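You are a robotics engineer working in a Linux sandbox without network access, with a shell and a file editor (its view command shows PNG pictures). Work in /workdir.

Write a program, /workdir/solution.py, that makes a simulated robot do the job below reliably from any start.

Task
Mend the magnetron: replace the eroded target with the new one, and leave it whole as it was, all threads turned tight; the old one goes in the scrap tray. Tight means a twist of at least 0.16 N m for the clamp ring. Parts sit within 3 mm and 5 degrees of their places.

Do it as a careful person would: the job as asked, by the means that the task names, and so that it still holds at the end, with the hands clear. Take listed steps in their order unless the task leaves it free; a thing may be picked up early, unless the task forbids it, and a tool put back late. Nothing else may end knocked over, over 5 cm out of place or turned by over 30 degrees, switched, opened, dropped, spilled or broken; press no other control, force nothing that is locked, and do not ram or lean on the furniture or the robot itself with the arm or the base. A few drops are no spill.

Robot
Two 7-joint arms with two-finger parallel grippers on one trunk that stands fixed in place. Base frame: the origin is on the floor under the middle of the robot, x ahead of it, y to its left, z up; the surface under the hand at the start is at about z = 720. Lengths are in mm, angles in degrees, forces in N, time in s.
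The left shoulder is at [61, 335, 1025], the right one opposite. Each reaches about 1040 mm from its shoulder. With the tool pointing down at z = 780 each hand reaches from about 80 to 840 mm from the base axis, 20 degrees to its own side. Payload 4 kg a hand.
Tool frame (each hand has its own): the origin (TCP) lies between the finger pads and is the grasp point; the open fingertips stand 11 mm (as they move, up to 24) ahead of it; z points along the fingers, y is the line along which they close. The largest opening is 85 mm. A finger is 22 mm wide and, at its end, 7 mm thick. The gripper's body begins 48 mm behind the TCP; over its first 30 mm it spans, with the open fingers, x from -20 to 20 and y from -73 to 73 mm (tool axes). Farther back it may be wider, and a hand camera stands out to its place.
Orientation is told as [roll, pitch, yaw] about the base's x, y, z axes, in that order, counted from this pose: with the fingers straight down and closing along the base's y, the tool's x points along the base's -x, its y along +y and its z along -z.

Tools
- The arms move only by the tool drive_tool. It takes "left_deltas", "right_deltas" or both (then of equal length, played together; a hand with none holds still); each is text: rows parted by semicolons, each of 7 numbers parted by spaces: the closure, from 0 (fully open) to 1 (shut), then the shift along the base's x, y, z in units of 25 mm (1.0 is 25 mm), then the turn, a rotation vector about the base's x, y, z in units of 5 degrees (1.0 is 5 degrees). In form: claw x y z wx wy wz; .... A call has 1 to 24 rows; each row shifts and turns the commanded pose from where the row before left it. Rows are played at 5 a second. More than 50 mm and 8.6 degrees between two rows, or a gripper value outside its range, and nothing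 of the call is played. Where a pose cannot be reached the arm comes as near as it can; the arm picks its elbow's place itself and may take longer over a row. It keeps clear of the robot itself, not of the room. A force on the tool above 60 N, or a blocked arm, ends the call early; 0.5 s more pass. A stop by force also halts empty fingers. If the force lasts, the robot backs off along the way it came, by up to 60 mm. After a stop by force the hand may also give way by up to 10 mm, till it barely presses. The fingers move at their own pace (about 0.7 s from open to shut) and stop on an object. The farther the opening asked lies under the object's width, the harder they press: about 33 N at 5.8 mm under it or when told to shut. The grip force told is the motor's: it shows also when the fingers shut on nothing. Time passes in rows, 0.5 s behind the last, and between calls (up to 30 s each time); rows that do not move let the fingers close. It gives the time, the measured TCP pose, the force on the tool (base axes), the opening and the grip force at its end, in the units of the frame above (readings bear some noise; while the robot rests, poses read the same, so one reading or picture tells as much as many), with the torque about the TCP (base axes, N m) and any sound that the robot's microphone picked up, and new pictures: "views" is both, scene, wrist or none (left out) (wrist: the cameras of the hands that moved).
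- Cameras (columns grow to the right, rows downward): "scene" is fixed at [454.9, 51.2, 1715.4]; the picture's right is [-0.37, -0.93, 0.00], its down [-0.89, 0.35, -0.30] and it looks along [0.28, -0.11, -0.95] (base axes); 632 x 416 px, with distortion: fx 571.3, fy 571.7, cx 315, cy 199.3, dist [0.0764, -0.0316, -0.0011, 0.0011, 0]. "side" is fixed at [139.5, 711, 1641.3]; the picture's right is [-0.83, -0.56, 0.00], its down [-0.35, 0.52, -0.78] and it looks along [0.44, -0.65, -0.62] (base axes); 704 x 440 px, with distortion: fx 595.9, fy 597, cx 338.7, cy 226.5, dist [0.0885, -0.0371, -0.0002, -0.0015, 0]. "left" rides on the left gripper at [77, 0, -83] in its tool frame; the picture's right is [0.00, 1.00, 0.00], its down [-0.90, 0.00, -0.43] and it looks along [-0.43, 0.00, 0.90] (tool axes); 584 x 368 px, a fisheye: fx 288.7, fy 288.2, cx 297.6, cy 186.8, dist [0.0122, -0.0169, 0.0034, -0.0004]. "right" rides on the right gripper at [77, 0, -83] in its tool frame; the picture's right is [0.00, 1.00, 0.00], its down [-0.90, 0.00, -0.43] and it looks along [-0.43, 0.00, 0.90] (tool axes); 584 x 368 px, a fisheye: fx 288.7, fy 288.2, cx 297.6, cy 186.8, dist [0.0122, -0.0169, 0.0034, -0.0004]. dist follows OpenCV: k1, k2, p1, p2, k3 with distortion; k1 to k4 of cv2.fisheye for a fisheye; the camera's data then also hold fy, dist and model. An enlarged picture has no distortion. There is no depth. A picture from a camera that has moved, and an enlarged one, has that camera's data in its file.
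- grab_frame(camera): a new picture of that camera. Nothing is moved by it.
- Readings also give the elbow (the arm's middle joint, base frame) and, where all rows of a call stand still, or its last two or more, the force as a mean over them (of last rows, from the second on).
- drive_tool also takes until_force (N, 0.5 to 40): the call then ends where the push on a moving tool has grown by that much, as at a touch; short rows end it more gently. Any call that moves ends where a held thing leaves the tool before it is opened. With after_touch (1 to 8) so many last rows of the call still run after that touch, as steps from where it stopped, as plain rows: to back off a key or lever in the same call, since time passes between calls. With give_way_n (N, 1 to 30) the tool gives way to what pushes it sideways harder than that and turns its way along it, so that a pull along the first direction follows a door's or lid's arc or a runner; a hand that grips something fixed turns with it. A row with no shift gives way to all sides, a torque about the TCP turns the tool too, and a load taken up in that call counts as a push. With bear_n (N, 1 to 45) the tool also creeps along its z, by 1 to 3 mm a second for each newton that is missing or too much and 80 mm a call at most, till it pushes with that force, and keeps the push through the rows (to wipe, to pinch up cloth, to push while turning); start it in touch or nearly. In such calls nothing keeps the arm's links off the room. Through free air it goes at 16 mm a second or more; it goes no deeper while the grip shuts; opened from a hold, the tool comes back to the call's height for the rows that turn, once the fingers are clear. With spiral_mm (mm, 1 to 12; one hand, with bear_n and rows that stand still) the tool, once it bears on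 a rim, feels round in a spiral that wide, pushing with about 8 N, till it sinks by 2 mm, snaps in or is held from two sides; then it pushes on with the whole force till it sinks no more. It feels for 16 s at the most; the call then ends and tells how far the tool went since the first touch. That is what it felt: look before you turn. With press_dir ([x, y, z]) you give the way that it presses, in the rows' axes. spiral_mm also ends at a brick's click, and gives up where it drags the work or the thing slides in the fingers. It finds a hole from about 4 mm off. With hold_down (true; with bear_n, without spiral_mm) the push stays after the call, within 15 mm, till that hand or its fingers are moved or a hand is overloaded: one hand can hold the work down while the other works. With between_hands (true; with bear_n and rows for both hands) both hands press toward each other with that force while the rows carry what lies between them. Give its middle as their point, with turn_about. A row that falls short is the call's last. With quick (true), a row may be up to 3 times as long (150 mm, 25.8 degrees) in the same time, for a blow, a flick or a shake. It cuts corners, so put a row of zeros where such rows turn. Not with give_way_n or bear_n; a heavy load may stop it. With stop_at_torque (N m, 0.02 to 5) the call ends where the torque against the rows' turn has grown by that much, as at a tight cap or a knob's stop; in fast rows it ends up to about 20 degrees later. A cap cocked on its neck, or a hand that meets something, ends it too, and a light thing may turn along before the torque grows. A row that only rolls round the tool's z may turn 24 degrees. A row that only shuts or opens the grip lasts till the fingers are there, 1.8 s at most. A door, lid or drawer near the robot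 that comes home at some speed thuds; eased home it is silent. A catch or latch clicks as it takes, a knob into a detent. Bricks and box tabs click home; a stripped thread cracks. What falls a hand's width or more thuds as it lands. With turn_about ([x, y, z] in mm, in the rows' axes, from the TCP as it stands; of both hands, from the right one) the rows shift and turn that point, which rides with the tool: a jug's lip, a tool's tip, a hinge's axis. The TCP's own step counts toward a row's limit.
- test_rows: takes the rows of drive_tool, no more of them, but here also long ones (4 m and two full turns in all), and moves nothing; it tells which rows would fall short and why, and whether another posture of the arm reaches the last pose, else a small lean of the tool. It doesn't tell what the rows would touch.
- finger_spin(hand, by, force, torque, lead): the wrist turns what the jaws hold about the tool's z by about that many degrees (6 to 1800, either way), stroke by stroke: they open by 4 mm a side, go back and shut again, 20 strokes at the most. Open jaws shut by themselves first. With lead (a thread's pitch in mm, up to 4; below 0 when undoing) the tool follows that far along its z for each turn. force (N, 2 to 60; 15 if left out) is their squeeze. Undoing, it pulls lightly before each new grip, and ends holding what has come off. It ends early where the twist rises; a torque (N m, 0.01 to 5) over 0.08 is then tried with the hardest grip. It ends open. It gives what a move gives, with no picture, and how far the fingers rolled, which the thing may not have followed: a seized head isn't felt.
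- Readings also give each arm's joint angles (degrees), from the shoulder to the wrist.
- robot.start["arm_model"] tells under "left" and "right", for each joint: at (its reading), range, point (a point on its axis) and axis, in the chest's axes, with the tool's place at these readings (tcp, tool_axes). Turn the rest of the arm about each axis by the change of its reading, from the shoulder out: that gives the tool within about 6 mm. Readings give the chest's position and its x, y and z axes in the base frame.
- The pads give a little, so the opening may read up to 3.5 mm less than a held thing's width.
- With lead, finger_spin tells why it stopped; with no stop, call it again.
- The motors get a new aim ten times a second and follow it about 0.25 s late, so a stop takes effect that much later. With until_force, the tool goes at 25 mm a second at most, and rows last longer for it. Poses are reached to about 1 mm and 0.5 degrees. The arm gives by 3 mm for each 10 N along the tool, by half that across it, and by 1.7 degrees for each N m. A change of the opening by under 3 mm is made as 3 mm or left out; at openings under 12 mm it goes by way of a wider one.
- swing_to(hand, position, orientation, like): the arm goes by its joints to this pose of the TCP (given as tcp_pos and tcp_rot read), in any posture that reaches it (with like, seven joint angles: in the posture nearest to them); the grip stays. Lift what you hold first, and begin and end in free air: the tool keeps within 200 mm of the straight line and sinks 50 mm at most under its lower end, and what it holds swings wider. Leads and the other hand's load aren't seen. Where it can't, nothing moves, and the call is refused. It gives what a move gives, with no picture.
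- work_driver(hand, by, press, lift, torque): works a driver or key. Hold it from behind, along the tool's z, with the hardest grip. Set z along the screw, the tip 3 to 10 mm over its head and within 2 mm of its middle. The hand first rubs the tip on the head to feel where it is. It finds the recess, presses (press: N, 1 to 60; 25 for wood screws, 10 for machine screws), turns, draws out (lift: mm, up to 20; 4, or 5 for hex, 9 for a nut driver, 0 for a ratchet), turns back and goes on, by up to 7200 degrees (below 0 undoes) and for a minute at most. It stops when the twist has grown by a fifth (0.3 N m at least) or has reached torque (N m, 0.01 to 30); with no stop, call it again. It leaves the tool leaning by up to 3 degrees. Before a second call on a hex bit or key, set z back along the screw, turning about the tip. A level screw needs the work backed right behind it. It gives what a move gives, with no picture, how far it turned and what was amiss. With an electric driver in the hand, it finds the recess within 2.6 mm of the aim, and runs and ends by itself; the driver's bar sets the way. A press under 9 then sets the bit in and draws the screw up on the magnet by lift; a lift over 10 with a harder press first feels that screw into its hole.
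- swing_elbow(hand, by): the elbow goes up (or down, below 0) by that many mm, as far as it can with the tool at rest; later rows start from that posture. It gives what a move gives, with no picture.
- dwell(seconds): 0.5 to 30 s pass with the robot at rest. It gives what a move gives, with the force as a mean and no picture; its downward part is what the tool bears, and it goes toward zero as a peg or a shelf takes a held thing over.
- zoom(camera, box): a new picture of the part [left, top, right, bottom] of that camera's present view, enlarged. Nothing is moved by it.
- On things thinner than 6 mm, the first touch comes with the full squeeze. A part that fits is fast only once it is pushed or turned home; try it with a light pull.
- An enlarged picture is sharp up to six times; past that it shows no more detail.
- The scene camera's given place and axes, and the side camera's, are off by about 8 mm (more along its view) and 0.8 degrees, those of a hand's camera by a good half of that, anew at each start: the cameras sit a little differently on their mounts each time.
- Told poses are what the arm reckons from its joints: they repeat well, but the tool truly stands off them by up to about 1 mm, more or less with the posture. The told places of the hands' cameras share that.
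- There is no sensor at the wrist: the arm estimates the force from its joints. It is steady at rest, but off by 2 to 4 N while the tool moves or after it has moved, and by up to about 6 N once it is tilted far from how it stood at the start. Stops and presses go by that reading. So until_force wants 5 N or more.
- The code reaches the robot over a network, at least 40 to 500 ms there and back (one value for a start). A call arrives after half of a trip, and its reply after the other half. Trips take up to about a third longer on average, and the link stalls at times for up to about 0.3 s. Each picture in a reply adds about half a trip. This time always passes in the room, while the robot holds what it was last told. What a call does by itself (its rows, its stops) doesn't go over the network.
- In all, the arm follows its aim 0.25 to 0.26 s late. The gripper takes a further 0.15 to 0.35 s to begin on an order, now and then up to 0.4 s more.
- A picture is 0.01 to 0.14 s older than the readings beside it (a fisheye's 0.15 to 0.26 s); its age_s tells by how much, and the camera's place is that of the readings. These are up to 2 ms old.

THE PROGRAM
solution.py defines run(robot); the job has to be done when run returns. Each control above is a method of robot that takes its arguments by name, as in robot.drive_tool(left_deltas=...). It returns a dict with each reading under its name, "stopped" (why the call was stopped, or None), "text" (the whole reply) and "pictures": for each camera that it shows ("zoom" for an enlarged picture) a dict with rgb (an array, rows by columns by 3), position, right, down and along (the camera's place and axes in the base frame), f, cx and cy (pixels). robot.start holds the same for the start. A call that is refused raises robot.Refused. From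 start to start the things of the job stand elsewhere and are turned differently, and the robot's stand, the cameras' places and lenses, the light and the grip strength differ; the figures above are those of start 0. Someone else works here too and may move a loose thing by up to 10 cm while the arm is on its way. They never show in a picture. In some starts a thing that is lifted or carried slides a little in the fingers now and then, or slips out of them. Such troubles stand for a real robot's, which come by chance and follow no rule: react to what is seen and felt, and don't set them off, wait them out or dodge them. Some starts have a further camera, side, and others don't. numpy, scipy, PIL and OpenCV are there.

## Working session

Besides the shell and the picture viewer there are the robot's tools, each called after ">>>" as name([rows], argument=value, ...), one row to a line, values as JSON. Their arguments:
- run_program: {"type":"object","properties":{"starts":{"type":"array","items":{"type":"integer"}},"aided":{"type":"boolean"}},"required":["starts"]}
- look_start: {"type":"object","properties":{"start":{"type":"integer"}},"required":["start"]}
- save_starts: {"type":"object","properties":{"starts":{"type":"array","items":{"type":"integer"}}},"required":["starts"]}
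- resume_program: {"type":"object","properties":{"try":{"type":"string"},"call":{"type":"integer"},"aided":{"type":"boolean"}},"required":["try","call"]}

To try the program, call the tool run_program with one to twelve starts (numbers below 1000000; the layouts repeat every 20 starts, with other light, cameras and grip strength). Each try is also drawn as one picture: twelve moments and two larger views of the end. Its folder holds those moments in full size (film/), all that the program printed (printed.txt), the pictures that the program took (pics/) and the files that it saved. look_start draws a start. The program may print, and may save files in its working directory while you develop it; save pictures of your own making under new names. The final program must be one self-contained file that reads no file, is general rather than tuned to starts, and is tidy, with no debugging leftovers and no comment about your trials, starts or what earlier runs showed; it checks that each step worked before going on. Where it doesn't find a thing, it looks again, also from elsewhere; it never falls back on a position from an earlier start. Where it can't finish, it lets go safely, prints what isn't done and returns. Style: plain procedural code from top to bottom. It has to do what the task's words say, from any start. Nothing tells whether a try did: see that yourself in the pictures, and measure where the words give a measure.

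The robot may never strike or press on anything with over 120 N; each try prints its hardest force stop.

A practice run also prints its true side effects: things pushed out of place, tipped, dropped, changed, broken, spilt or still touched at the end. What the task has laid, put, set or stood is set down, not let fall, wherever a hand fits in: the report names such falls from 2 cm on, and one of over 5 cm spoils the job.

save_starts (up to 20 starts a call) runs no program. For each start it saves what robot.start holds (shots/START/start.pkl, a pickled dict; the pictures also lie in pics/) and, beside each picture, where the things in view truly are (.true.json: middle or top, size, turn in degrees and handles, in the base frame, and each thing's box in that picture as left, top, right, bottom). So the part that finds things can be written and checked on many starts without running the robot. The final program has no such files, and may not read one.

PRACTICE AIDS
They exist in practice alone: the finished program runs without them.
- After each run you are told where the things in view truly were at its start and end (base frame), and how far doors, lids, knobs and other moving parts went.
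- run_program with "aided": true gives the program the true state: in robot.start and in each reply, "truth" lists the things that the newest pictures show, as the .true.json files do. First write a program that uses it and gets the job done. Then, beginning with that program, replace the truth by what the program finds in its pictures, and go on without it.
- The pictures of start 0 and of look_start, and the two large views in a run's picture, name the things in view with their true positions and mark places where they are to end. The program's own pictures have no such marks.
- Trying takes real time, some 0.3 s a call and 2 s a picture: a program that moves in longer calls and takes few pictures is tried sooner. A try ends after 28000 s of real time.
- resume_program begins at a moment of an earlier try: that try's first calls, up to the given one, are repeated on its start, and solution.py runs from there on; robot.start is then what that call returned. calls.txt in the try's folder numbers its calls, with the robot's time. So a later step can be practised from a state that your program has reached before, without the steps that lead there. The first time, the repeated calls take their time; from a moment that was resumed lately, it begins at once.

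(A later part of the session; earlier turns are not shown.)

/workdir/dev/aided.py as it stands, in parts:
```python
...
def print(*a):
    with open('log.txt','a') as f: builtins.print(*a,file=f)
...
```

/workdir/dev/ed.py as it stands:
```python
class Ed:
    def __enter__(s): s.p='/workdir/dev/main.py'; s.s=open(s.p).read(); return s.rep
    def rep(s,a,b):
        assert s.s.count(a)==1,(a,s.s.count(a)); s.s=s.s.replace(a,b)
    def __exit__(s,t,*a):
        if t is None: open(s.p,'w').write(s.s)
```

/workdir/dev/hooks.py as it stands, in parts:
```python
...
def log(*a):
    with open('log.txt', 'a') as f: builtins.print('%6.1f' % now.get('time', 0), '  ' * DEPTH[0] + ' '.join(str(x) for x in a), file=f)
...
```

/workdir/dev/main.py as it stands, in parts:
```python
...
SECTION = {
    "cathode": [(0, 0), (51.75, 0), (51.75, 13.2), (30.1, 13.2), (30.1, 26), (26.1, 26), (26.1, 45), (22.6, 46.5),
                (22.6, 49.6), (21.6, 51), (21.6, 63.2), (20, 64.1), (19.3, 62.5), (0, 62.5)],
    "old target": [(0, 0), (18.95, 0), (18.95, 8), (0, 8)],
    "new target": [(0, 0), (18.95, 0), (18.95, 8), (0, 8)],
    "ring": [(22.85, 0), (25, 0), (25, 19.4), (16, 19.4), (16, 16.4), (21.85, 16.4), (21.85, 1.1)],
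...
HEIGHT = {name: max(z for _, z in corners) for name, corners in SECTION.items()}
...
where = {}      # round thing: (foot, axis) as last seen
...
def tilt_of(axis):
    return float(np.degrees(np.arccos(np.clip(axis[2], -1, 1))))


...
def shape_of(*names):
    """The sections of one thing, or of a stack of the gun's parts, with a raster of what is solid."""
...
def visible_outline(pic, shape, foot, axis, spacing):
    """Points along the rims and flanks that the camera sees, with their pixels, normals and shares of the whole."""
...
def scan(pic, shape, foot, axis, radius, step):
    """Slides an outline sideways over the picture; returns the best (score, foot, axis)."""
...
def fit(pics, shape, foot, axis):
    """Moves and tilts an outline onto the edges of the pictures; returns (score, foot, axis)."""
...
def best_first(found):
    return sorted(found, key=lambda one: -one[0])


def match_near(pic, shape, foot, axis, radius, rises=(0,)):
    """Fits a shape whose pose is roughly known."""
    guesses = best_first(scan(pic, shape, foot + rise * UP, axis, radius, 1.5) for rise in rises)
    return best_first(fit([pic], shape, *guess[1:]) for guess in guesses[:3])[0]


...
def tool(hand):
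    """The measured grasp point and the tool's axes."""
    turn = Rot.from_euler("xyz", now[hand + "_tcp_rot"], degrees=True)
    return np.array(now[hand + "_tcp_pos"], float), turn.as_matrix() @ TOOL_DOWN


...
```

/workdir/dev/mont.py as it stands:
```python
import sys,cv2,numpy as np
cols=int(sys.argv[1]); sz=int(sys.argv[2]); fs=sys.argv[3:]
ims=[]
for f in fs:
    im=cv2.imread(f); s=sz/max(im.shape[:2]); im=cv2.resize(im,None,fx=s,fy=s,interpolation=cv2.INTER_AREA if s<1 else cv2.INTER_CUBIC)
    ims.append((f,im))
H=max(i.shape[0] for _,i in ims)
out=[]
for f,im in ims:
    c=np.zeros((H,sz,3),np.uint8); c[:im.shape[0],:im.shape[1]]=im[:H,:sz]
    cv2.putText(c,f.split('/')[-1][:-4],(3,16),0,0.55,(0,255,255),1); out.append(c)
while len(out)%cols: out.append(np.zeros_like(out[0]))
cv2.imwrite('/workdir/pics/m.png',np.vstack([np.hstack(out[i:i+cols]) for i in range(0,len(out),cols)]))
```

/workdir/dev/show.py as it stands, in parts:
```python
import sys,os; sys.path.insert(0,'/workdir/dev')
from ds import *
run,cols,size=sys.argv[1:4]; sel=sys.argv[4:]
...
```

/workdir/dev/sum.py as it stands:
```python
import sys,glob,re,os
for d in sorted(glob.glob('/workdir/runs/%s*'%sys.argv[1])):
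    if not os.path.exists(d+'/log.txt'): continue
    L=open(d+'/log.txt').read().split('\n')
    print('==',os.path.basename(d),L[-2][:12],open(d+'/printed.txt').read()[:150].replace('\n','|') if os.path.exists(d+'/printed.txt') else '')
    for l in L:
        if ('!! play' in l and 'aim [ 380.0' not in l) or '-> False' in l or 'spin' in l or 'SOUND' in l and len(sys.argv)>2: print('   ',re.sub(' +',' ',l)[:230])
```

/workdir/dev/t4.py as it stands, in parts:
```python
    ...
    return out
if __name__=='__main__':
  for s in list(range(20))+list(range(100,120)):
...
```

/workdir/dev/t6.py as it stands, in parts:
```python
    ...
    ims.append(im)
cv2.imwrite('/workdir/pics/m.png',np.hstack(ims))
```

```bash
cd /workdir && cat > dev/L.sh <<'E'
#!/bin/sh
# L.sh RUN t0 t1 [width]
awk -v a=$2 -v b=$3 '$1+0>=a && $1+0<=b' /workdir/runs/$1/log.txt | grep -v "match_near" | sed 's/  */ /g; s/((\[0.0 0.0.*) [0-9] ->/.. ->/; s/\.0 / /g; s/\.0\]/]/g; s/\.0,/,/g; s/(\[[^]]*\],T[^)]*) \[/[/' | cut -c1-${4:-210}
E
chmod +x dev/L.sh; python3 dev/sum.py 017 | grep -v "spin" | cut -c1-200 | awk '/^==/{n=0} n++<9'
```

```text
== 017_start22  609.2 END Stopped: the new target is not to be seen. Not done: fit the new target and tighten the clamp ring; put back the ground shield; put back the chimney.|
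     8.1 !! play left {} None err 29.1 aim [ 560.0 0.0 1030.0 0.0 0.0] [59.7, 64.9, 107.7, 57.0, -76.6, 117.2, -175.3]
     8.9 !! play left {} None err 29.3 aim [ 560.0 0.0 1030.0 0.0 0.0] [59.7, 64.8, 107.7, 57.0, -76.6, 117.2, -175.3]
     17.3 !! play left {} None err 0.4 aim [601.2 107.7 885.0 90.0 0.0] [53.7, 78.2, 104.8, 71.0, -83.2, 107.4, -175.3]
     19.7 !! play left {} None err 0.4 aim [601.2 107.7 885.0 180.0 0.0] [53.7, 78.1, 104.8, 71.0, -83.2, 107.4, -175.2]
     22.1 !! play left {} None err 0.4 aim [601.2 107.7 885.0 270.0 0.0] [53.7, 78.1, 104.8, 71.0, -83.2, 107.4, -175.2]
     244.1 glance left new target -> False mid [589.5 -59.2 750.1] T11.7@18 TRUE [590.0, -60.0, 748.0] tilt 0 
     294.7 grasp left new target 88.88 -4.74 -> False op 50.0 F [0.0, -0.3, -0.4] p [597.6, 96.1, 850.1] r [0.4, -4.8, 89.1] j7 67.8 
     298.6 glance left new target -> False mid [598.7 101.9 785.0] T4.7@-91 TRUE [644.0, 153.0, 732.0] tilt 152 
== 017_start23  465.6 END Stopped: the old target could not be brought to the tray. Not done: put the eroded target in the scrap tray; fit the new target and tighten the clamp 
     263.5 grasp right old target 0.09 -5.68 -> False op 50.4 F [2.7, 0.7, -0.4] p [538.8, -40.4, 858.3] r [0.0, -5.9, 0.1] j7 117.4 
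     284.9 !! play right {'until_force': 8} stopped in row 1 (right hand): the held thing left the tool; the commanded pose is now the measured one err 0.0 aim [533.1 147.8 818.1 -12.7 0.1] [33.5, 67.
     290.7 glance left old target -> False mid [536.9 147.9 740.0] T90.0@0 TRUE [533.0, 192.0, 728.0] tilt 0 
     315.9 grasp left old target 30 0 -> False op 49.7 F [0.3, 0.7, -0.9] p [534.5, 191.2, 810.2] r [-0.3, 0.1, 29.9] j7 116.4 
     328.5 grasp left old target 30 0 -> False op 49.7 F [0.1, 1.8, -0.8] p [534.0, 190.9, 810.3] r [-0.1, -0.2, 29.9] j7 115.5 
     341.7 grasp left old target 140 0 -> False op 49.7 F [0.5, 0.6, 0.4] p [534.5, 189.5, 809.6] r [0.2, 0.0, 140.3] j7 29.3 
     354.0 grasp left old target 90 0 -> False op 50.0 F [0.5, 1.5, -2.1] p [534.0, 189.4, 809.8] r [0.1, -0.1, 90.0] j7 66.9 
     371.8 grasp left old target 30 0 -> False op 49.7 F [1.4, 1.4, 1.1] p [533.0, 190.5, 793.0] r [-0.1, -0.1, 30.0] j7 112.8 
== 017_start24  495.5 END The magnetron has its new target and is whole again; the eroded one is in the scrap tray.|
     239.9 grasp left old target 7.00 -5.36 -> False op 50.3 F [0.3, -3.2, 0.0] p [589.4, -41.1, 857.0] r [-0.2, -5.5, 7.2] j7 115.0 
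== 017_start25  484.6 END The magnetron has its new target and is whole again; the eroded one is in the scrap tray.|
== 017_start26  545.6 END The magnetron has its new target and is whole again; the eroded one is in the scrap tray.|
     224.2 grasp left old target 6.04 -6.12 -> False op 50.1 F [1.3, 0.5, -1.1] p [587.9, 57.7, 857.4] r [-0.1, -5.9, 6.1] j7 131.4 
     239.0 grasp left old target 0.36 -6.60 -> False op 50.1 F [1.1, 0.6, -0.2] p [588.1, 58.0, 856.9] r [-0.2, -6.3, 0.7] j7 135.6 
     253.7 grasp left old target 15.77 -6.57 -> False op 50.1 F [0.5, 0.9, -1.3] p [588.1, 57.6, 857.3] r [-0.1, -6.4, 15.8] j7 122.0 
     269.5 grasp left old target 5.17 -6.70 -> False op 49.7 F [1.3, 0.9, -0.3] p [587.0, 57.1, 856.4] r [0.0, -6.5, 5.4] j7 131.3 
     286.7 grasp left old target 172.93 7.95 -> False op 49.7 F [1.3, 1.3, 0.1] p [585.8, 60.3, 855.5] r [0.2, 8.2, 173.2] j7 -8.9 
== 017_start27  631.2 END The magnetron has its new target and is whole again; the eroded one is in the scrap tray.|
     265.3 grasp left old target 0.85 -5.92 -> False op 50.0 F [0.9, 0.3, -2.5] p [638.4, 59.7, 857.1] r [0.0, -5.9, 0.8] j7 130.4 
     278.1 !! play left {} stopped in row 1 (left hand): the held thing left the tool; the commanded pose is now the measured one err 0.0 aim [640.9 57.4 815.8 6.9 -12.5] [11.4, 55.7, -35.1, 72.6, 45.
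     280.8 grasp left old target 6.71 -12.55 -> False op 50.4 F [1.8, 0.6, -1.2] p [631.1, 56.0, 859.9] r [0.1, -12.4, 6.7] j7 117.8 
     280.8 glance left old target -> False mid [645.6 60.4 789.8] T12.6@-173 TRUE [650.0, 60.0, 786.0] tilt 0 
     304.0 !! play left {} stopped in row 11 (left hand): the held thing left the tool; the commanded pose is now the measured one err 0.0 aim [728.8 203.0 817.6 79.9 0.1] [13.0, 63.7, 8.0, 41.8, -7.5
     304.0 carry left old target ([-0.3 -0.0 21.5],T179.5@180) [729.6 205.4 724.0] 80 0 793.10 -> False op 0.0 F [-0.5, -1.1, -1.3] p [728.8, 203.0, 817.6] r [0.0, 0.1, 79.9] j7 92.6 
     309.5 glance left old target -> False mid [732.9 203.3 740.0] T90.0@0 TRUE [652.0, 60.0, 787.0] tilt 3 
     391.7 grasp right new target -43.04 -5.31 -> False op 49.2 F [0.4, 0.4, -0.1] p [641.8, 63.9, 856.5] r [0.1, -5.3, -43.0] j7 96.1 
== 017_start28  521.6 END The magnetron has its new target and is whole again; the eroded one is in the scrap tray.|
     279.6 glance right new target -> False mid [ 591.0 -210.3 747.1] T12.9@92 TRUE [590.0, -210.0, 748.0] tilt 0 
== 017_start29  557.0 END The magnetron has its new target and is whole again; the eroded one is in the scrap tray.|
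     8.3 !! play left {} None err 29.5 aim [ 560.0 0.0 1030.0 0.0 0.0] [59.5, 64.8, 107.6, 56.7, -76.7, 117.4, -175.5]
     9.2 !! play left {} None err 29.6 aim [ 560.0 0.0 1030.0 0.0 0.0] [59.5, 64.8, 107.6, 56.7, -76.6, 117.4, -175.5]
     18.2 !! play left {} None err 0.9 aim [601.5 57.7 885.0 90.0 0.0] [55.4, 78.5, 104.8, 65.0, -85.4, 108.0, -175.5]
     20.8 !! play left {} None err 0.9 aim [601.5 57.7 885.0 180.0 0.0] [55.4, 78.5, 104.7, 65.0, -85.4, 108.0, -175.5]
     23.4 !! play left {} None err 0.9 aim [601.5 57.7 885.0 270.0 0.0] [55.4, 78.5, 104.7, 65.0, -85.4, 108.0, -175.5]
     50.1 examine left new target [554.2 49.7 825.8] -> False False 
     71.8 examine left new target [523.4 40.6 753.7] -> False False 
== 017_start30  255.0 END Stopped: the old target is out of reach. Not done: put the eroded target in the scrap tray; fit the new target and tighten the clamp ring; put back th
     7.3 !! play left {} None err 72.6 aim [ 560.0 0.0 1030.0 0.0 0.0] [175.5, -54.2, 94.1, 66.2, 55.4, 100.5, 116.3]
     8.2 !! play left {} None err 73.0 aim [ 560.0 0.0 1030.0 0.0 0.0] [175.4, -54.2, 94.1, 66.4, 55.3, 100.4, 116.3]
     12.1 !! play left {} None err 168.2 aim [645.6 62.8 885.0 0.0 0.0] [175.7, -55.5, 94.9, 65.7, 56.4, 99.6, 116.7]
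     12.9 !! play left {} None err 168.2 aim [645.6 62.8 885.0 0.0 0.0] [175.6, -55.5, 94.9, 65.8, 56.4, 99.6, 116.7]
     15.5 !! play left {} None err 146.9 aim [645.6 62.8 885.0 90.0 0.0] [175.3, -58.4, 93.2, 65.6, 59.8, 99.2, 105.1]
     16.4 !! play left {} None err 147.0 aim [645.6 62.8 885.0 90.0 0.0] [175.1, -58.3, 93.2, 65.9, 59.8, 99.1, 105.1]
     19.1 !! play left {} None err 134.2 aim [645.6 62.8 885.0 180.0 0.0] [175.2, -57.5, 97.6, 65.2, 57.3, 96.2, 99.6]
     19.9 !! play left {} None err 133.8 aim [645.6 62.8 885.0 180.0 0.0] [175.3, -57.5, 97.6, 65.2, 57.4, 96.2, 99.6]
```

```bash
cd /workdir && dev/L.sh 017_start22 240 345 190; echo; dev/L.sh 017_start23 250 292 190; echo; dev/L.sh 017_start27 255 420 170 | grep -v "pic "
```

```text
 242.2 deliver -> None op 50.4 F [-0.2, -0.7, 0.8] p [604.7, 244.1, 796.2] r [0, 0.1, 0.1] j7 151.1 
 244.1 pic 20
 244.1 glance left old target -> True mid [606.6 243.5 728] T1.5@-73 TRUE [606, 244, 728] tilt 0 
 244.1 put -> left 
 244.1 > put new target gun
 244.1 glance left new target -> False mid [589.5 -59.2 750.1] T11.7@18 TRUE [590, -60, 748] tilt 0 
 250.9 pic 21
 254.1 pic 22
 254.1 identify ({},{}) new target [589.5 -59.2 750.1] -> (0.51,[590.1 -60.1 746.1],T3.7@-99) 
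 254.1 examine left new target [589.5 -59.2 750.1] -> True mid [590.1 -60.4 750.1] T3.7@-99 TRUE [590, -60, 748] tilt 0 
 264.8 grasp left new target 80.49 -3.71 -> True op 37.6 F [1.6, 0.4, -0.1] p [590.1, -61.3, 770.7] r [0.1, -3.8, 80.5] j7 63.4 
 264.8 > deliver left new target gun 80.49
 270.5 carry left new target [600.5 109.4 782.3] 80.49 0 793.10 -> True op 37.6 F [1.1, -2, -1] p [600.5, 109.9, 816.3] r [-0.2, -0.1, 80.3] j7 80.2 
 271.6 pic 23
 276.7 lower left new target [600.5 109.4 782.3] -> -1.67 op 37.6 F [1, 0.6, 0.7] p [602.8, 117.3, 810.9] r [-0.2, -3.2, 80.3] j7 78.3 
 279.6 deliver -> None op 49.6 F [0.2, 0.2, -1.6] p [602.4, 115.2, 855.8] r [-0.2, -3.2, 80.3] j7 77.9 
 283.5 pic 24
 283.5 glance left new target -> True mid [598.7 101.9 785] T4.7@-91 TRUE [603, 118, 788] tilt 0 
 294.7 grasp left new target 88.88 -4.74 -> False op 50 F [0, -0.3, -0.4] p [597.6, 96.1, 850.1] r [0.4, -4.8, 89.1] j7 67.8 
 298.6 pic 25
 298.6 glance left new target -> False mid [598.7 101.9 785] T4.7@-91 TRUE [644, 153, 732] tilt 152 
 301 pic 26
 304.1 pic 27
 304.1 identify ({},{}) new target [598.7 101.9 785] -> (0.45,[599.8 107.7 780.8],T3.3@-79) 
 304.1 examine left new target [598.7 101.9 785] -> False mid [598.7 101.9 785] T4.7@-91 TRUE [644, 153, 732] tilt 152 
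 309 pic 28
 309 likely_places {} {} .. -> ([606 243.5 724],[510 0.5 748],[474 210.5 748],[648 153.5 724],[477 105.5 748],[591 -50.5 748],[558 459.5 724],[558 525.5 724]) 
 310.7 pic 29
 310.7 identify ({}) new target [648 153.5 724] -> (0.27,[646.3 154 723.3],T5.9@52) 
 312.8 pic 30
 312.8 identify ({}) new target [591 -50.5 748] -> (0.57,[547.5 -39.7 735.1],T86.2@0) 
 314.7 pic 31
 314.7 identify ({}) new target [558 459.5 724] -> (0.24,[547.2 450.2 737.7],T14.9@68) 
 316.4 pic 32
 316.4 identify ({}) new target [558 525.5 724] -> (0.34,[551.6 564.1 737.2],T88.9@0) 
 322.2 pic 33
 325.6 pic 34
 325.6 identify ({},{}) new target [551.5 -39.7 735.4] -> (0.33,[552.1 -52.3 741.9],T87.8@0) 
 325.6 examine left new target [551.5 -39.7 735.4] -> False mid [598.7 101.9 785] T4.7@-91 TRUE [644, 153, 732] tilt 152 
 331.1 pic 35
 331.1 likely_places {} {} .. -> ([479.3 224.2 724],[548.3 512.2 739],[527.3 -0.8 748],[548.3 446.2 739],[455.3 107.2 748],[584.3 -66.8 724],[ 563.3 -321.8 739],[593.3 251.2 739]) 
 333.1 pic 36
 333.1 identify ({}) new target [548.3 512.2 739] -> (0.22,[542.6 494.6 750.7],T86.1@35) 
 335 pic 37
 335 identify ({}) new target [548.3 446.2 739] -> (0.21,[558.7 454.6 733],T165.3@167) 
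 336.9 pic 38
 336.9 identify ({}) new target [584.3 -66.8 724] -> (0.44,[560.5 -44 765.2],T88.9@58) 
 338.8 pic 39
 338.8 identify ({}) new target [ 563.3 -321.8 739] -> (0.37,[ 575.3 -315.5 750.1],T73.2@19) 
 344.6 pic 40

 251.4 pic 22
 251.4 glance right old target -> True mid [545.2 -40.3 791.2] T5.7@-179 TRUE [550, -40, 786] tilt 0 
 263.5 grasp right old target 0.09 -5.68 -> False op 50.4 F [2.7, 0.7, -0.4] p [538.8, -40.4, 858.3] r [0, -5.9, 0.1] j7 117.4 
 267.8 pic 23
 267.8 glance right old target -> True mid [545.8 -40.4 789.6] T10.9@167 TRUE [550, -40, 786] tilt 0 
 276.6 grasp right old target -12.91 -10.94 -> True op 38 F [1.1, 2.8, 2.2] p [542.4, -38.8, 809.9] r [0.2, -10.9, -12.5] j7 97.4 
 276.6 > deliver right old target tray -12.91
 281.3 carry right old target [533.2 147.2 724] -12.91 0 793.10 -> True op 38 F [2.1, -2.1, -0.6] p [533, 147.4, 817.4] r [0.1, -0.3, -12.6] j7 106.7 
 282.5 pic 24
 282.5 match_tray {} [533.2 147.2 724] 120 -> (0.73,[531.2 149.2 724],114) 
 284.9 !! play right {'until_force': 8} stopped in row 1 (right hand): the held thing left the tool; the commanded pose is now the measured one err 0 aim [533.1 147.8 818.1 -12.7 0.1] [33.5,
 284.9 lower right old target [533.2 147.2 724] -> 69.43 op 0 F [0.8, -1, 1] p [533.1, 147.8, 818.1] r [0, 0.1, -12.7] j7 107 
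 290.7 deliver -> None op 50 F [0, -0.2, 0.7] p [532.6, 147.9, 863.2] r [0, 0.1, -12.6] j7 108.4 
 290.7 glance left old target -> False mid [536.9 147.9 740] T90.0@0 TRUE [533, 192, 728] tilt 0 

 265.3 grasp left old target 0.85 -5.92 -> False op 50 F [0.9, 0.3, -2.5] p [638.4, 59.7, 857.1] r [0, -5.9, 0.8] j7 130.4 
 269.1 glance left old target -> True mid [645.6 60.4 789.8] T12.6@-173 TRUE [650, 60, 786] tilt 0 
 278.1 !! play left {} stopped in row 1 (left hand): the held thing left the tool; the commanded pose is now the measured one err 0 aim [640.9 57.4 815.8 6.9 -12.5] [11.4
 280.8 grasp left old target 6.71 -12.55 -> False op 50.4 F [1.8, 0.6, -1.2] p [631.1, 56, 859.9] r [0.1, -12.4, 6.7] j7 117.8 
 280.8 glance left old target -> False mid [645.6 60.4 789.8] T12.6@-173 TRUE [650, 60, 786] tilt 0 
 290.4 identify ({},{}) old target [645.6 60.4 789.8] -> (0.59,[651.9 59.9 784.1],T2.4@154) 
 290.4 examine left old target [645.6 60.4 789.8] -> True mid [651.8 59.9 788.1] T2.4@154 TRUE [652, 60, 787] tilt 3 
 300.1 grasp left old target 80 0 -> True op 38 F [-1.6, -1.1, 2.5] p [651.3, 59.7, 809.6] r [-0.1, 0.1, 79.9] j7 79.2 
 300.1 > deliver left old target tray 80
 304 !! play left {} stopped in row 11 (left hand): the held thing left the tool; the commanded pose is now the measured one err 0 aim [728.8 203 817.6 79.9 0.1] [13, 63.
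 304 carry left old target [729.6 205.4 724] 80 0 793.10 -> False op 0 F [-0.5, -1.1, -1.3] p [728.8, 203, 817.6] r [0, 0.1, 79.9] j7 92.6 
 309.5 deliver -> None op 50 F [-0.1, -0.3, -1.5] p [728.6, 202.9, 863] r [-0.1, 0.1, 79.9] j7 92.1 
 309.5 glance left old target -> False mid [732.9 203.3 740] T90.0@0 TRUE [652, 60, 787] tilt 3 
 314.9 identify ({},{}) old target [732.9 203.3 740] -> (0.62,[713.1 183.8 725.2],T1.9@23) 
 314.9 examine left old target [732.9 203.3 740] -> True mid [713.2 183.9 729.2] T1.9@23 TRUE [713, 183, 728] tilt 0 
 324.3 grasp left old target 40 0 -> True op 37.6 F [-0.7, -1.4, 0.5] p [713.2, 184.1, 750.1] r [0.1, 0, 39.8] j7 117.7 
 324.3 > deliver left old target tray 40
 328.8 carry left old target [729.6 205.4 724] 40 0 793.10 -> True op 37.6 F [-1.3, -3, -1.6] p [729, 205.9, 818.3] r [0.1, 0, 39.8] j7 121.6 
 329.9 match_tray {} [729.6 205.4 724] 120 -> (0.71,[729.6 207.4 724],96) 
 337.2 lower left old target [729.6 205.4 724] -> 0.51 op 37.6 F [1, -0.9, 3] p [729.6, 205.6, 750] r [0.1, 0, 39.8] j7 120.7 
 339.7 deliver -> None op 49.6 F [0.8, -1.3, -1.7] p [729, 205.8, 795.8] r [0, 0, 39.8] j7 121.2 
 341.6 glance left old target -> True mid [728.8 205.2 727.6] T1.6@-77 TRUE [729, 205, 728] tilt 0 
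 341.6 put -> left 
 341.6 > put new target gun
 346.5 !! play left {} None err 0.9 aim [ 380 400 1020 0 0] [-71.3, 15, -71.5, 105.3, 15.1, 70.5, 175.2]
 353.2 glance right new target -> True mid [ 640 -109.5 747.7] T1.3@87 TRUE [640, -110, 748] tilt 0 
 361.6 grasp right new target 0 0 -> True op 38 F [0.1, 0.4, 0.5] p [641.1, -110, 770.7] r [0.3, 0.2, 0.1] j7 132.9 
 361.6 > deliver right new target gun 0
 367.4 carry right new target [649.7 60.2 782.3] 0 0 793.10 -> True op 38 F [0.1, -1, -0.8] p [649.9, 58.1, 821.9] r [0.2, 0.3, 0.1] j7 136.2 
 374 lower right new target [649.7 60.2 782.3] -> -0.66 op 38 F [0.2, 0.5, 0.6] p [651.3, 60.1, 808.4] r [0.2, 0.2, 0.1] j7 136.2 
 376.6 deliver -> None op 50.4 F [-1, 2, -0.3] p [651.4, 60.6, 853.4] r [0.3, 0.2, 0.1] j7 138.5 
 378.7 glance right new target -> True mid [646.6 60.4 790.3] T5.3@136 TRUE [651, 60, 786] tilt 0 
 391.7 grasp right new target -43.04 -5.31 -> False op 49.2 F [0.4, 0.4, -0.1] p [641.8, 63.9, 856.5] r [0.1, -5.3, -43] j7 96.1 
 397 glance right new target -> True mid [646.2 63 790.3] T12.2@128 TRUE [650, 59, 786] tilt 0 
 408 grasp right new target -51.69 -12.16 -> False op 49.6 F [-1.2, 0.4, 0.6] p [637.3, 74.4, 856.4] r [-0.1, -12.3, -51.5] j7 85.2 
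 408 glance right new target -> False mid [646.2 63 790.3] T12.2@128 TRUE [650, 59, 786] tilt 0 
 417.9 identify ({},{}) new target [646.2 63 790.3] -> (0.50,[648.7 60.2 782.3],T2.1@8) 
 417.9 examine right new target [646.2 63 790.3] -> True mid [648.9 60.2 786.3] T2.1@8 TRUE [650, 60, 786] tilt 0 
 417.9 put -> right 
 417.9 > put ring gun
```

```bash
cd /workdir && cat dev/ds.py dev/show.py; cat > dev/ov.py <<'E'
"""ov.py cols size RUN:n[:name] ...  -> pics/m.png ; overlay of where[name] from next pkl"""
import sys,pickle,cv2,numpy as np,importlib.util,glob
sys.path.insert(0,'/workdir/dev'); import main as M
def load(run,n):
    d=pickle.load(open(glob.glob('/workdir/runs/%s/**/ds_%03d.pkl'%(run,n),recursive=True)[0],'rb'))
    p=d['pic']; p['rgb']=cv2.imdecode(p['png'],1)[:,:,::-1].copy(); return d
def tile(p,size,draw=(),text=''):
    im=p['rgb'][:,:,::-1]; s=size/max(im.shape[:2]); im=cv2.resize(im,None,fx=s,fy=s,interpolation=cv2.INTER_AREA if s<1 else cv2.INTER_CUBIC)
    for sh,foot,axis,col in draw:
        for u in M.visible_outline(p,sh,foot,axis,2.5)[1]: cv2.circle(im,tuple(int(round((v+.5)*s-.5)) for v in u),1,col,-1)
    o=np.zeros((size,size,3),np.uint8); o[:im.shape[0],:im.shape[1]]=im; cv2.putText(o,text,(3,14),0,.45,(0,255,255),1); return o
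def sheet(T,cols):
    T=T+[T[0]*0]*(-len(T)%cols); cv2.imwrite('/workdir/pics/m.png',np.vstack([np.hstack(T[i:i+cols]) for i in range(0,len(T),cols)]))
if __name__=='__main__':
    T=[]
    for a in sys.argv[3:]:
        run,ns,*name=a.split(':')
        for n in ns.split(','):
            d=load(run,int(n)); dr=[]
            if name:
                w=load(run,int(n)+1)['where'][name[0].replace('_',' ')]; dr=[(M.shape_of(name[0].replace('_',' ')),*w,(0,255,0))]
            T.append(tile(d['pic'],int(sys.argv[2]),dr,run[-7:]+' '+n))
    sheet(T,int(sys.argv[1]))
E
python3 dev/ov.py 4 320 017_start22:21,22,23,24,25,26,29 017_start23:22,23 017_start27:32,33,34
```

```text
import pickle,glob,cv2,numpy as np
def load(f):
    d=pickle.load(open(f,'rb')); p=d['pic']
    p['rgb']=np.ascontiguousarray(cv2.imdecode(p.pop('png'),1)[:,:,::-1]); return d
import sys,os; sys.path.insert(0,'/workdir/dev')
from ds import *
run,cols,size=sys.argv[1:4]; sel=sys.argv[4:]
os.system('rm -rf /workdir/pics/t; mkdir -p /workdir/pics/t'); fs=[]
for f in sorted(glob.glob('/workdir/runs/'+run+'/ds_*.pkl')):
    n=int(f[-7:-4]); tag=pickle.load(open(f,'rb'))['tag']
    ok=not sel or any((s.split('-')[0].isdigit() and int(s.split('-')[0])<=n<=int(s.split('-')[-1])) or (not s[0].isdigit() and s in tag) for s in sel)
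    if not ok: continue
    d=load(f); o='/workdir/pics/t/%s_%s.png'%(f[-7:-4],tag.replace(' ','_')); cv2.imwrite(o,d['pic']['rgb'][:,:,::-1]); fs.append(o)
os.system('python3 /workdir/dev/mont.py %s %s '%(cols,size)+' '.join(fs))
```

View /workdir/pics/m.png

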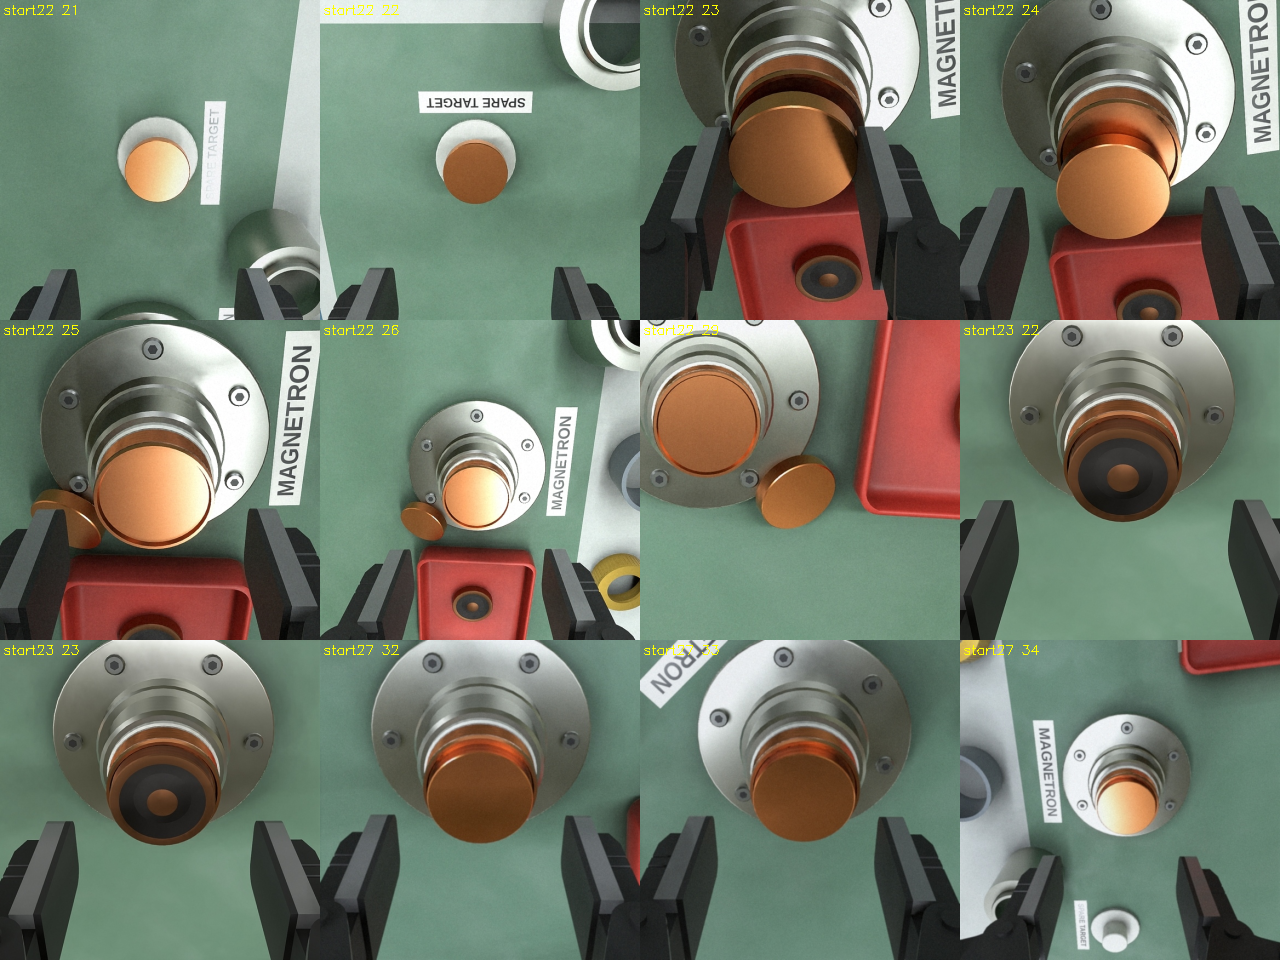

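```bash
cd /workdir && python3 - <<'E'
import sys; sys.path.insert(0,'dev')
from ov import *
T=[]
for run,n,c in [('017_start22',23,(0.48,0.47)),('017_start27',32,(0.5,0.47)),('017_start23',22,(0.5,0.48)),('017_start22',20,(0.5,0.5)),('017_start28',24,(.5,.5)),('017_start22',29,(.5,.53))]:
    p=load(run,n)['pic']; H,W=p['rgb'].shape[:2]; h=int(W*.25); x,y=int(c[0]*W),int(c[1]*H); print(p['rgb'].shape,p['f'])
    T.append(tile({'rgb':p['rgb'][y-h:y+h,x-h:x+h]},420,text=run+' %d'%n))
sheet(T,3)
E
grep -h -A1 "pic 23$" runs/017_start22/log.txt; dev/L.sh 017_start28 272 292 170
```

```text
(584, 584, 3) 771.1
(584, 584, 3) 800.2
(584, 584, 3) 800.2
(584, 584, 3) 799.7
(584, 584, 3) 792.3
(584, 584, 3) 1509.0
 271.6     pic 23
 271.6     match_near {} {} [600.5 109.5 791.7] T0.2@174 9 (-9,-6,-3,0,3) -> (0.53,[598.7 101.0 786.3],T3.1@88)  
 279.6 pic 24
 279.6 glance left old target -> True mid [534.9 165.9 728.3] T1.0@-53 TRUE [536, 167, 728] tilt 0 
 279.6 put -> left 
 279.6 > put new target gun
 279.6 glance right new target -> False mid [ 591 -210.3 747.1] T12.9@92 TRUE [590, -210, 748] tilt 0 
 283.7 !! play left {} None err 1.7 aim [ 380 400 1020 0 0] [-70.7, 14.5, -70.4, 105.4, 14.3, 69.9, 175.8]
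 289.6 pic 25
```

View /workdir/pics/m.png

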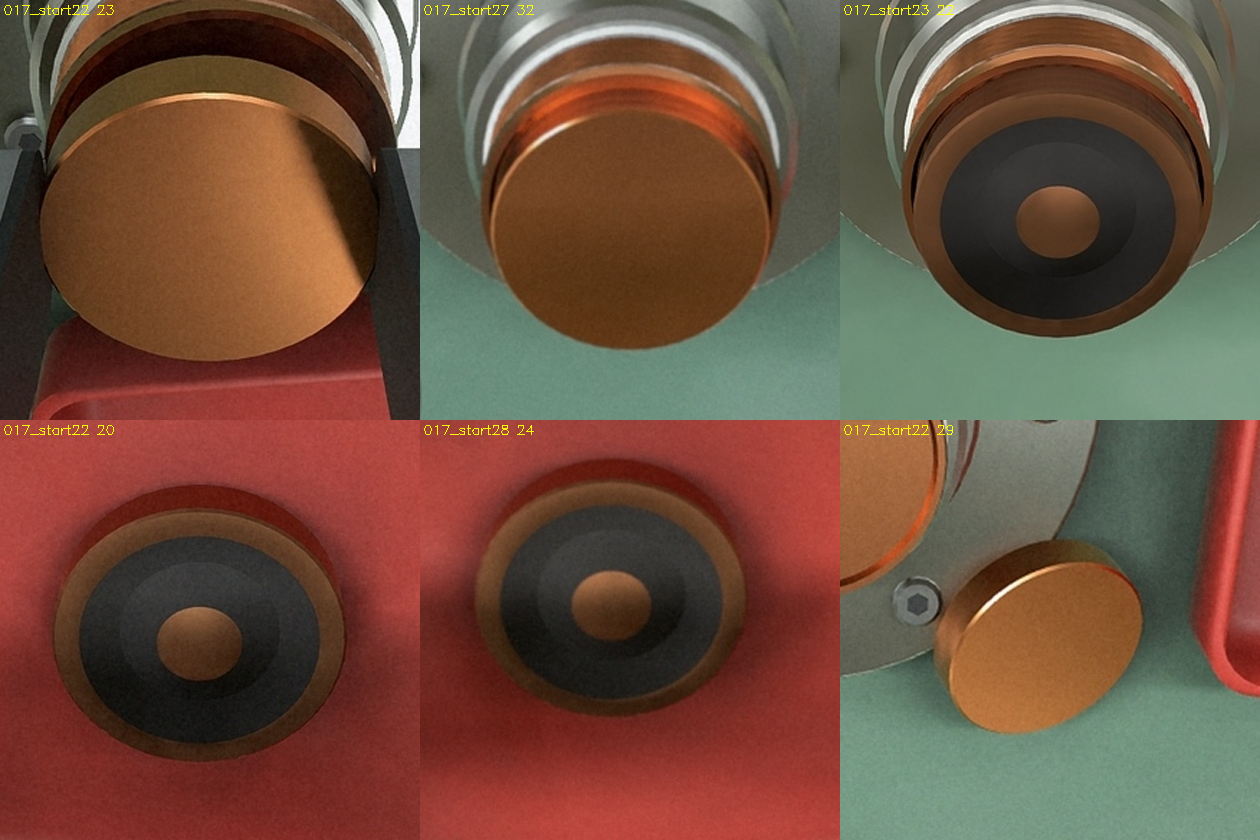

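```bash
cd /workdir && cat > dev/looks.py <<'E'
import sys,re,glob,pickle,os; sys.path.insert(0,'/workdir/dev')
from ov import *
np.set_printoptions(suppress=True,linewidth=200,precision=2)
TN={'chimney':'gun chimney','shield':'ground shield','ring':'clamp ring','old target':'eroded target','new target':'target'}
def looks(pats):
    out=[]
    for pat in pats:
      for f in sorted(glob.glob('/workdir/runs/%s*/log.txt'%pat)):
        run=f.split('/')[-2]; L=open(f).read().split('\n')
        for i,l in enumerate(L):
            m=re.search(r'pic (\d+)$',l)
            if not m or 'match_near' not in L[i+1]: continue
            g=re.search(r'glance +\w+ (old target|new target|\w+)',L[i+2]); c=re.search(r'carry +\w+ (old target|new target|\w+)',L[i-1])
            if not (g or c): continue
            name=(c or g).group(1); d=load(run,int(m.group(1))); t=[t for t in d['truth'] if t['name']==TN[name]]
            if t: out.append(dict(run=run,n=int(m.group(1)),name=name,held=bool(c),d=d,true=np.array(t[0]['centre']),tilt=t[0]['tilt']))
    return out
E
cat > dev/u1.py <<'E'
from looks import *
from scipy.optimize import minimize
L=[l for l in looks(['015','016','017']) if l['name'].endswith('target') and l['tilt']<1]
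print(len(L))
def small(pic,shape,foot,axis):
    return M.fit([pic],shape,foot,axis,windows=(1,.7,.5,.5,.5),slack=2)
def ev(name,sec,sel):
    M.SECTION[name]=sec; sh=M.shape_of(name); R=[]
    for l in sel:
        s,f,a=small(l['d']['pic'],sh,l['true']-[0,0,4],M.UP); ax=M.tool.__globals__['Rot'].from_euler('xyz',l['d']['now'][l['d']['hand']+'_tcp_rot'],degrees=True).as_matrix()
        R.append([s,*((f+4*a-l['true'])@ax),*np.degrees((a@ax)[:2])])
    R=np.array(R); return R.mean(0),R.std(0)
new=[l for l in L if l['name']=='new target']; old=[l for l in L if l['name']=='old target' and not l['run'].startswith('015')]
for r,c,h in [(18.95,0,8),(19,.3,8),(19,.5,8),(19,.7,8),(19,.5,7.5)]:
    sec=[(0,0),(r,0),(r,h-c),(r-c,h),(0,h)] if c else [(0,0),(r,0),(r,h),(0,h)]
    print('new',r,c,h,*ev('new target',sec,new))
for r,c,h in [(18.5,0,8),(18.7,0,8)]:
    print('new cone',r,*ev('new target',[(0,0),(19,0),(r,h),(0,h)],new))
for a,b in [(5.3,15.6),(5.5,15.6),(5.7,15.6),(5.5,15.4),(5.5,15.8),(5.5,15.2)]:
    print('old',a,b,*ev('old target',[(0,0),(19,0),(18.7,8),(b,8),(a,8),(0,8)],old))
E
PYTHONPATH=dev python3 - <<'E'
from ed import Ed
with Ed() as rep:
    rep('''def fit(pics, shape, foot, axis):''','''def fit(pics, shape, foot, axis, windows=(3, 2.5, 2, 1.5, 1, 0.7, 0.5, 0.5), slack=8.0):''')
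    rep('''    first_middle, change, slack = foot + half * axis, np.zeros(5), 8.0
    for window in (3, 2.5, 2, 1.5, 1, 0.7, 0.5, 0.5):''','''    first_middle, change = foot + half * axis, np.zeros(5)
    for window in windows:''')
E
cd dev && time python3 u1.py
```

```text
78
new 18.95 0 8 [ 0.66 -0.05  0.19 -0.14 -0.05  0.13] [0.12 0.44 0.37 0.31 0.32 0.63]
new 19 0.3 8 [ 0.68 -0.14  0.18  0.14 -0.37  0.1 ] [0.08 0.5  0.41 0.33 0.32 0.4 ]
new 19 0.5 8 [ 0.65 -0.34  0.17  0.58 -0.42 -0.05] [0.07 0.5  0.4  0.4  0.32 0.32]
new 19 0.7 8 [ 0.59 -0.47  0.14  0.95 -0.43 -0.2 ] [0.06 0.44 0.36 0.48 0.43 0.58]
new 19 0.5 7.5 [ 0.65 -0.51  0.17  1.18 -0.57 -0.09] [0.09 0.52 0.39 0.37 0.42 0.35]
new cone 18.5 [ 0.63 -0.51  0.14  0.87 -0.66 -0.04] [0.13 0.39 0.38 0.45 0.51 0.28]
new cone 18.7 [ 0.67 -0.24  0.18  0.39 -0.38  0.04] [0.13 0.39 0.41 0.42 0.46 0.36]
old 5.3 15.6 [ 0.64 -0.32 -0.02  0.59  0.2  -0.07] [0.12 0.38 0.42 0.55 0.34 0.49]
old 5.5 15.6 [ 0.67 -0.3  -0.02  0.58  0.27 -0.06] [0.12 0.38 0.43 0.55 0.33 0.47]
old 5.7 15.6 [ 0.66 -0.28 -0.02  0.55  0.31 -0.07] [0.12 0.38 0.43 0.53 0.3  0.49]
old 5.5 15.4 [ 0.67 -0.51 -0.02  0.91 -0.03 -0.09] [0.12 0.39 0.42 0.62 0.54 0.46]
old 5.5 15.8 [ 0.6  -0.17 -0.01  0.34  0.47 -0.04] [0.11 0.38 0.41 0.53 0.26 0.51]
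old 5.5 15.2 [ 0.61 -0.66 -0.02  1.16 -0.38 -0.16] [0.1  0.4  0.41 0.68 0.68 0.5 ]
real	0m5.732s
user	0m5.502s
sys	0m0.277s
```

```bash
cd /workdir && PYTHONPATH=dev python3 - <<'E'
from ed import Ed
with Ed() as rep:
    rep('''    "old target": [(0, 0), (18.95, 0), (18.95, 8), (0, 8)],
    "new target": [(0, 0), (18.95, 0), (18.95, 8), (0, 8)],''','''    "old target": [(0, 0), (19, 0), (19, 7.7), (18.7, 8), (15.55, 8), (5.55, 8), (0, 8)],
    "new target": [(0, 0), (19, 0), (19, 7.7), (18.7, 8), (0, 8)],''')
E
cat > dev/u2.py <<'E'
from looks import *
import time
L=[l for l in looks(['015','016','017']) if l['tilt']<8 and not (l['run'][:3]=='015' and l['n']>24)]
def S0(pic,sh,foot,axis,radius,rises): return M.match_near(pic,sh,foot,axis,radius,rises)
def S1(pic,sh,foot,axis,radius,rises,step=1.0,K=4,pen=.008):
    G=M.best_first(M.scan(pic,sh,foot+r*M.UP,axis,radius,step) for r in np.arange(rises[0],rises[-1]+.1,2))
    F=[M.fit([pic],sh,*g[1:],windows=(1.2,1,.7,.5,.5),slack=3) for g in G[:K]]+[M.fit([pic],sh,*g[1:]) for g in G[:2]]
    return max(F,key=lambda f:f[0]-pen*np.degrees(np.arccos(min(1,f[2]@axis))))
for S in (S0,S1):
    rng=np.random.default_rng(0); t0=time.time(); R={}
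    for l in L:
        name=l['name']; sh=M.shape_of(name); H=M.HEIGHT[name]; pic=l['d']['pic']
        tf=l['true']-[0,0,H/2]
        if np.linalg.norm(l['d']['where'][name][0]-tf)>25: continue
        foot=tf+rng.uniform(-1,1,3)*[5,5,3]
        s,f,a=S(pic,sh,foot,M.UP,12,(-4,0,4)); e=f+a*H/2-l['true']
        R.setdefault((name,l['held']),[]).append([s,np.linalg.norm(e[:2]),abs(e[2]),abs(M.tilt_of(a)-l['tilt'])])
        if np.linalg.norm(e)>2.5 or abs(M.tilt_of(a)-l['tilt'])>2.5: print('  ',l['run'],l['n'],name,l['held'],'%.2f'%s,e,'%.1f'%M.tilt_of(a),l['tilt'])
    print(S.__name__,(time.time()-t0)/len(L))
    for k,v in sorted(R.items()): v=np.array(v); print(k,len(v),'min s %.2f'%v[:,0].min(),v.mean(0),v.max(0))
E
cd dev && python3 u2.py
```

```text
   017_start24 22 old target False 0.69 [-1.41 -0.09  2.09] 1.6 0
   017_start25 23 new target False 0.69 [-4.19 -0.09  4.27] 5.8 0
   017_start29 30 ring False 0.75 [-0.32 -2.47 -0.43] 0.2 0
   017_start29 41 shield False 0.63 [-2.57  0.74  0.65] 0.5 0
   017_start29 43 shield False 0.55 [-2.45  0.82  0.46] 0.2 0
   017_start30 22 old target False 0.71 [-1.41 -1.51  1.46] 0.7 0
S0 0.11451079195195979
('chimney', False) 40 min s 0.65 [0.71 0.65 0.21 0.21] [0.78 2.07 0.69 0.42]
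('chimney', True) 8 min s 0.60 [0.65 0.85 0.36 0.23] [0.7  1.57 0.69 0.35]
('new target', False) 17 min s 0.60 [0.7  0.92 0.54 1.37] [0.75 4.19 4.27 5.76]
('new target', True) 9 min s 0.67 [0.72 0.69 0.39 0.53] [0.76 1.47 0.83 1.2 ]
('old target', False) 42 min s 0.61 [0.7  0.86 0.96 0.72] [0.75 2.25 2.09 1.72]
('ring', False) 48 min s 0.53 [0.66 0.76 0.16 0.22] [0.75 2.49 0.66 0.5 ]
('ring', True) 8 min s 0.65 [0.69 0.7  0.63 0.26] [0.74 2.03 1.18 0.46]
('shield', False) 39 min s 0.50 [0.56 0.83 0.78 0.33] [0.63 2.68 1.21 0.63]
('shield', True) 8 min s 0.55 [0.61 0.84 0.64 0.23] [0.65 2.21 0.98 0.4 ]
   017_start29 30 ring False 0.74 [-0.31 -2.53 -0.32] 0.2 0
   017_start29 41 shield False 0.63 [-2.61  0.73  0.7 ] 0.5 0
   017_start29 43 shield False 0.55 [-2.44  0.82  0.45] 0.2 0
   017_start30 22 old target False 0.71 [-1.58 -1.47  1.68] 0.8 0
S1 0.11870868422768333
('chimney', False) 40 min s 0.65 [0.71 0.65 0.21 0.2 ] [0.78 2.09 0.72 0.36]
('chimney', True) 8 min s 0.60 [0.66 0.85 0.36 0.23] [0.7  1.56 0.69 0.35]
('new target', False) 17 min s 0.62 [0.71 0.71 0.36 0.69] [0.75 1.95 1.33 1.22]
('new target', True) 9 min s 0.67 [0.72 0.72 0.39 0.45] [0.76 1.45 0.86 1.31]
('old target', False) 42 min s 0.61 [0.7  0.83 0.9  0.55] [0.75 2.32 2.05 1.63]
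('ring', False) 48 min s 0.53 [0.66 0.76 0.16 0.21] [0.75 2.55 0.57 0.5 ]
('ring', True) 8 min s 0.64 [0.69 0.68 0.63 0.25] [0.74 2.01 1.27 0.43]
('shield', False) 39 min s 0.50 [0.56 0.83 0.78 0.32] [0.63 2.71 1.2  0.62]
('shield', True) 8 min s 0.54 [0.61 0.83 0.64 0.23] [0.65 2.22 0.98 0.4 ]
```

```bash
cd /workdir && python3 - <<'E'
import pickle,glob,numpy as np
np.set_printoptions(suppress=True,linewidth=200,precision=0)
for h in ('left','right'):
    A=[]
    for f in sorted(glob.glob('shots/*/start.pkl')):
        s=pickle.load(open(f,'rb')); A.append([*s[h+'_tcp_pos'],*s[h+'_tcp_rot'],*s[h+'_joint angles']])
    A=np.array(A); print(h,len(A)); print(A.min(0)); print(A.max(0)); print(A[np.argsort(A[:,6])][[0,1,2,10,20,30,-3,-2,-1]])
E
for s in 22 29 30; do head -3 runs/017_start$s/log.txt | cut -c1-170; done; grep -h "aim \[ 380" runs/017*/log.txt | sed 's/.*0.0\] //' | sort | uniq | head -30 | awk 'NR%4==0'
```

```text
left 40
[ 402.   63. 1010.   -0.   -0.   -0.  -46.  -39.  -93.   67.  -28.   74. -152.]
[ 536.  385. 1114.    0.    0.    0.  134.   43.   87.   90.   41.   93.  165.]
[[ 452.  303. 1064.    0.   -0.    0.  -46.   39.  -93.   88.   39.   93.  135.]
 [ 451.  303. 1074.    0.   -0.    0.  -44.   26.  -73.   87.   25.   85.  151.]
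 [ 403.  222. 1109.    0.    0.    0.  -40.   26.  -88.   87.   26.   92.  133.]
 [ 427.  172. 1083.    0.    0.    0.  -14.   19.  -52.   85.   15.   84.  142.]
 [ 521.  154. 1017.    0.   -0.    0.   -2.   32.  -39.   76.   20.   79.  143.]
 [ 449.  100. 1066.    0.    0.    0.   14.   22.  -24.   78.    9.   82.  142.]
 [ 495.  385. 1050.    0.   -0.    0.   31.   24.   58.   85.  -20.   82. -152.]
 [ 489.  385. 1028.    0.    0.   -0.   37.   29.   71.   90.  -28.   81. -144.]
 [ 465.  282. 1066.    0.   -0.    0.  134.  -39.   87.   89.   39.   93.  134.]]
right 40
[ 373. -316. 1014.   -0.   -0.   -0.  -50.   16.  -89.   72.    2.   72.  132.]
[ 523.  -30. 1111.    0.    0.    0.   40.   35.   -4.   93.   35.   91.  147.]
[[ 442. -316. 1068.    0.   -0.    0.  -50.   35.  -89.   90.   35.   90.  141.]
 [ 448. -308. 1089.    0.    0.    0.  -48.   31.  -84.   85.   31.   91.  145.]
 [ 454. -299. 1093.    0.   -0.    0.  -45.   30.  -81.   84.   30.   91.  145.]
 [ 410. -206. 1109.    0.   -0.    0.  -32.   20.  -73.   85.   20.   89.  140.]
 [ 428. -169. 1063.    0.    0.   -0.   -9.   18.  -44.   87.   12.   80.  144.]
 [ 442. -126. 1052.    0.    0.    0.    2.   21.  -37.   84.   13.   79.  140.]
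 [ 447. -107. 1111.    0.    0.    0.   15.   20.  -23.   72.    8.   90.  143.]
 [ 373.  -52. 1041.    0.    0.   -0.   33.   16.  -11.   89.    3.   75.  135.]
 [ 375.  -30. 1014.    0.    0.   -0.   40.   19.   -4.   89.    2.   72.  135.]]
   4.4 !! play right {} None err 0.3 aim [ 380.0 -400.0 1020.0    0.0    0.0] [-71.3, 15.3, -71.7, 105.1, 15.3, 70.6, 175.2]
   4.4 > find_gun 
   8.1   !! play left {} None err 29.1 aim [ 560.0    0.0 1030.0    0.0    0.0] [59.7, 64.9, 107.7, 57.0, -76.6, 117.2, -175.3]
   4.7 !! play right {} None err 0.5 aim [ 380.0 -400.0 1020.0    0.0    0.0] [-71.7, 15.2, -71.9, 105.2, 15.2, 70.6, 175.3]
   4.7 > find_gun 
   8.3   !! play left {} None err 29.5 aim [ 560.0    0.0 1030.0    0.0    0.0] [59.5, 64.8, 107.6, 56.7, -76.7, 117.4, -175.5]
   4.5 !! play right {} None err 0.7 aim [ 380.0 -400.0 1020.0    0.0    0.0] [-71.6, 15.1, -71.7, 105.2, 15.1, 70.5, 175.4]
   4.5 > find_gun 
   7.3   !! play left {} None err 72.6 aim [ 560.0    0.0 1030.0    0.0    0.0] [175.5, -54.2, 94.1, 66.2, 55.4, 100.5, 116.3]
[-71.0, 14.7, -71.1, 105.3, 15.0, 70.5, 175.5]
[-71.1, 15.3, -71.8, 105.3, 15.6, 70.5, 174.3]
[-71.3, 15.3, -71.7, 105.1, 15.3, 70.6, 175.2]
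[-71.4, 15.0, -71.6, 105.3, 15.0, 70.3, 175.4]
[-71.6, 15.1, -71.7, 105.2, 15.1, 70.5, 175.4]
[-72.4, 14.4, -71.7, 105.6, 14.4, 70.0, 176.2]
```

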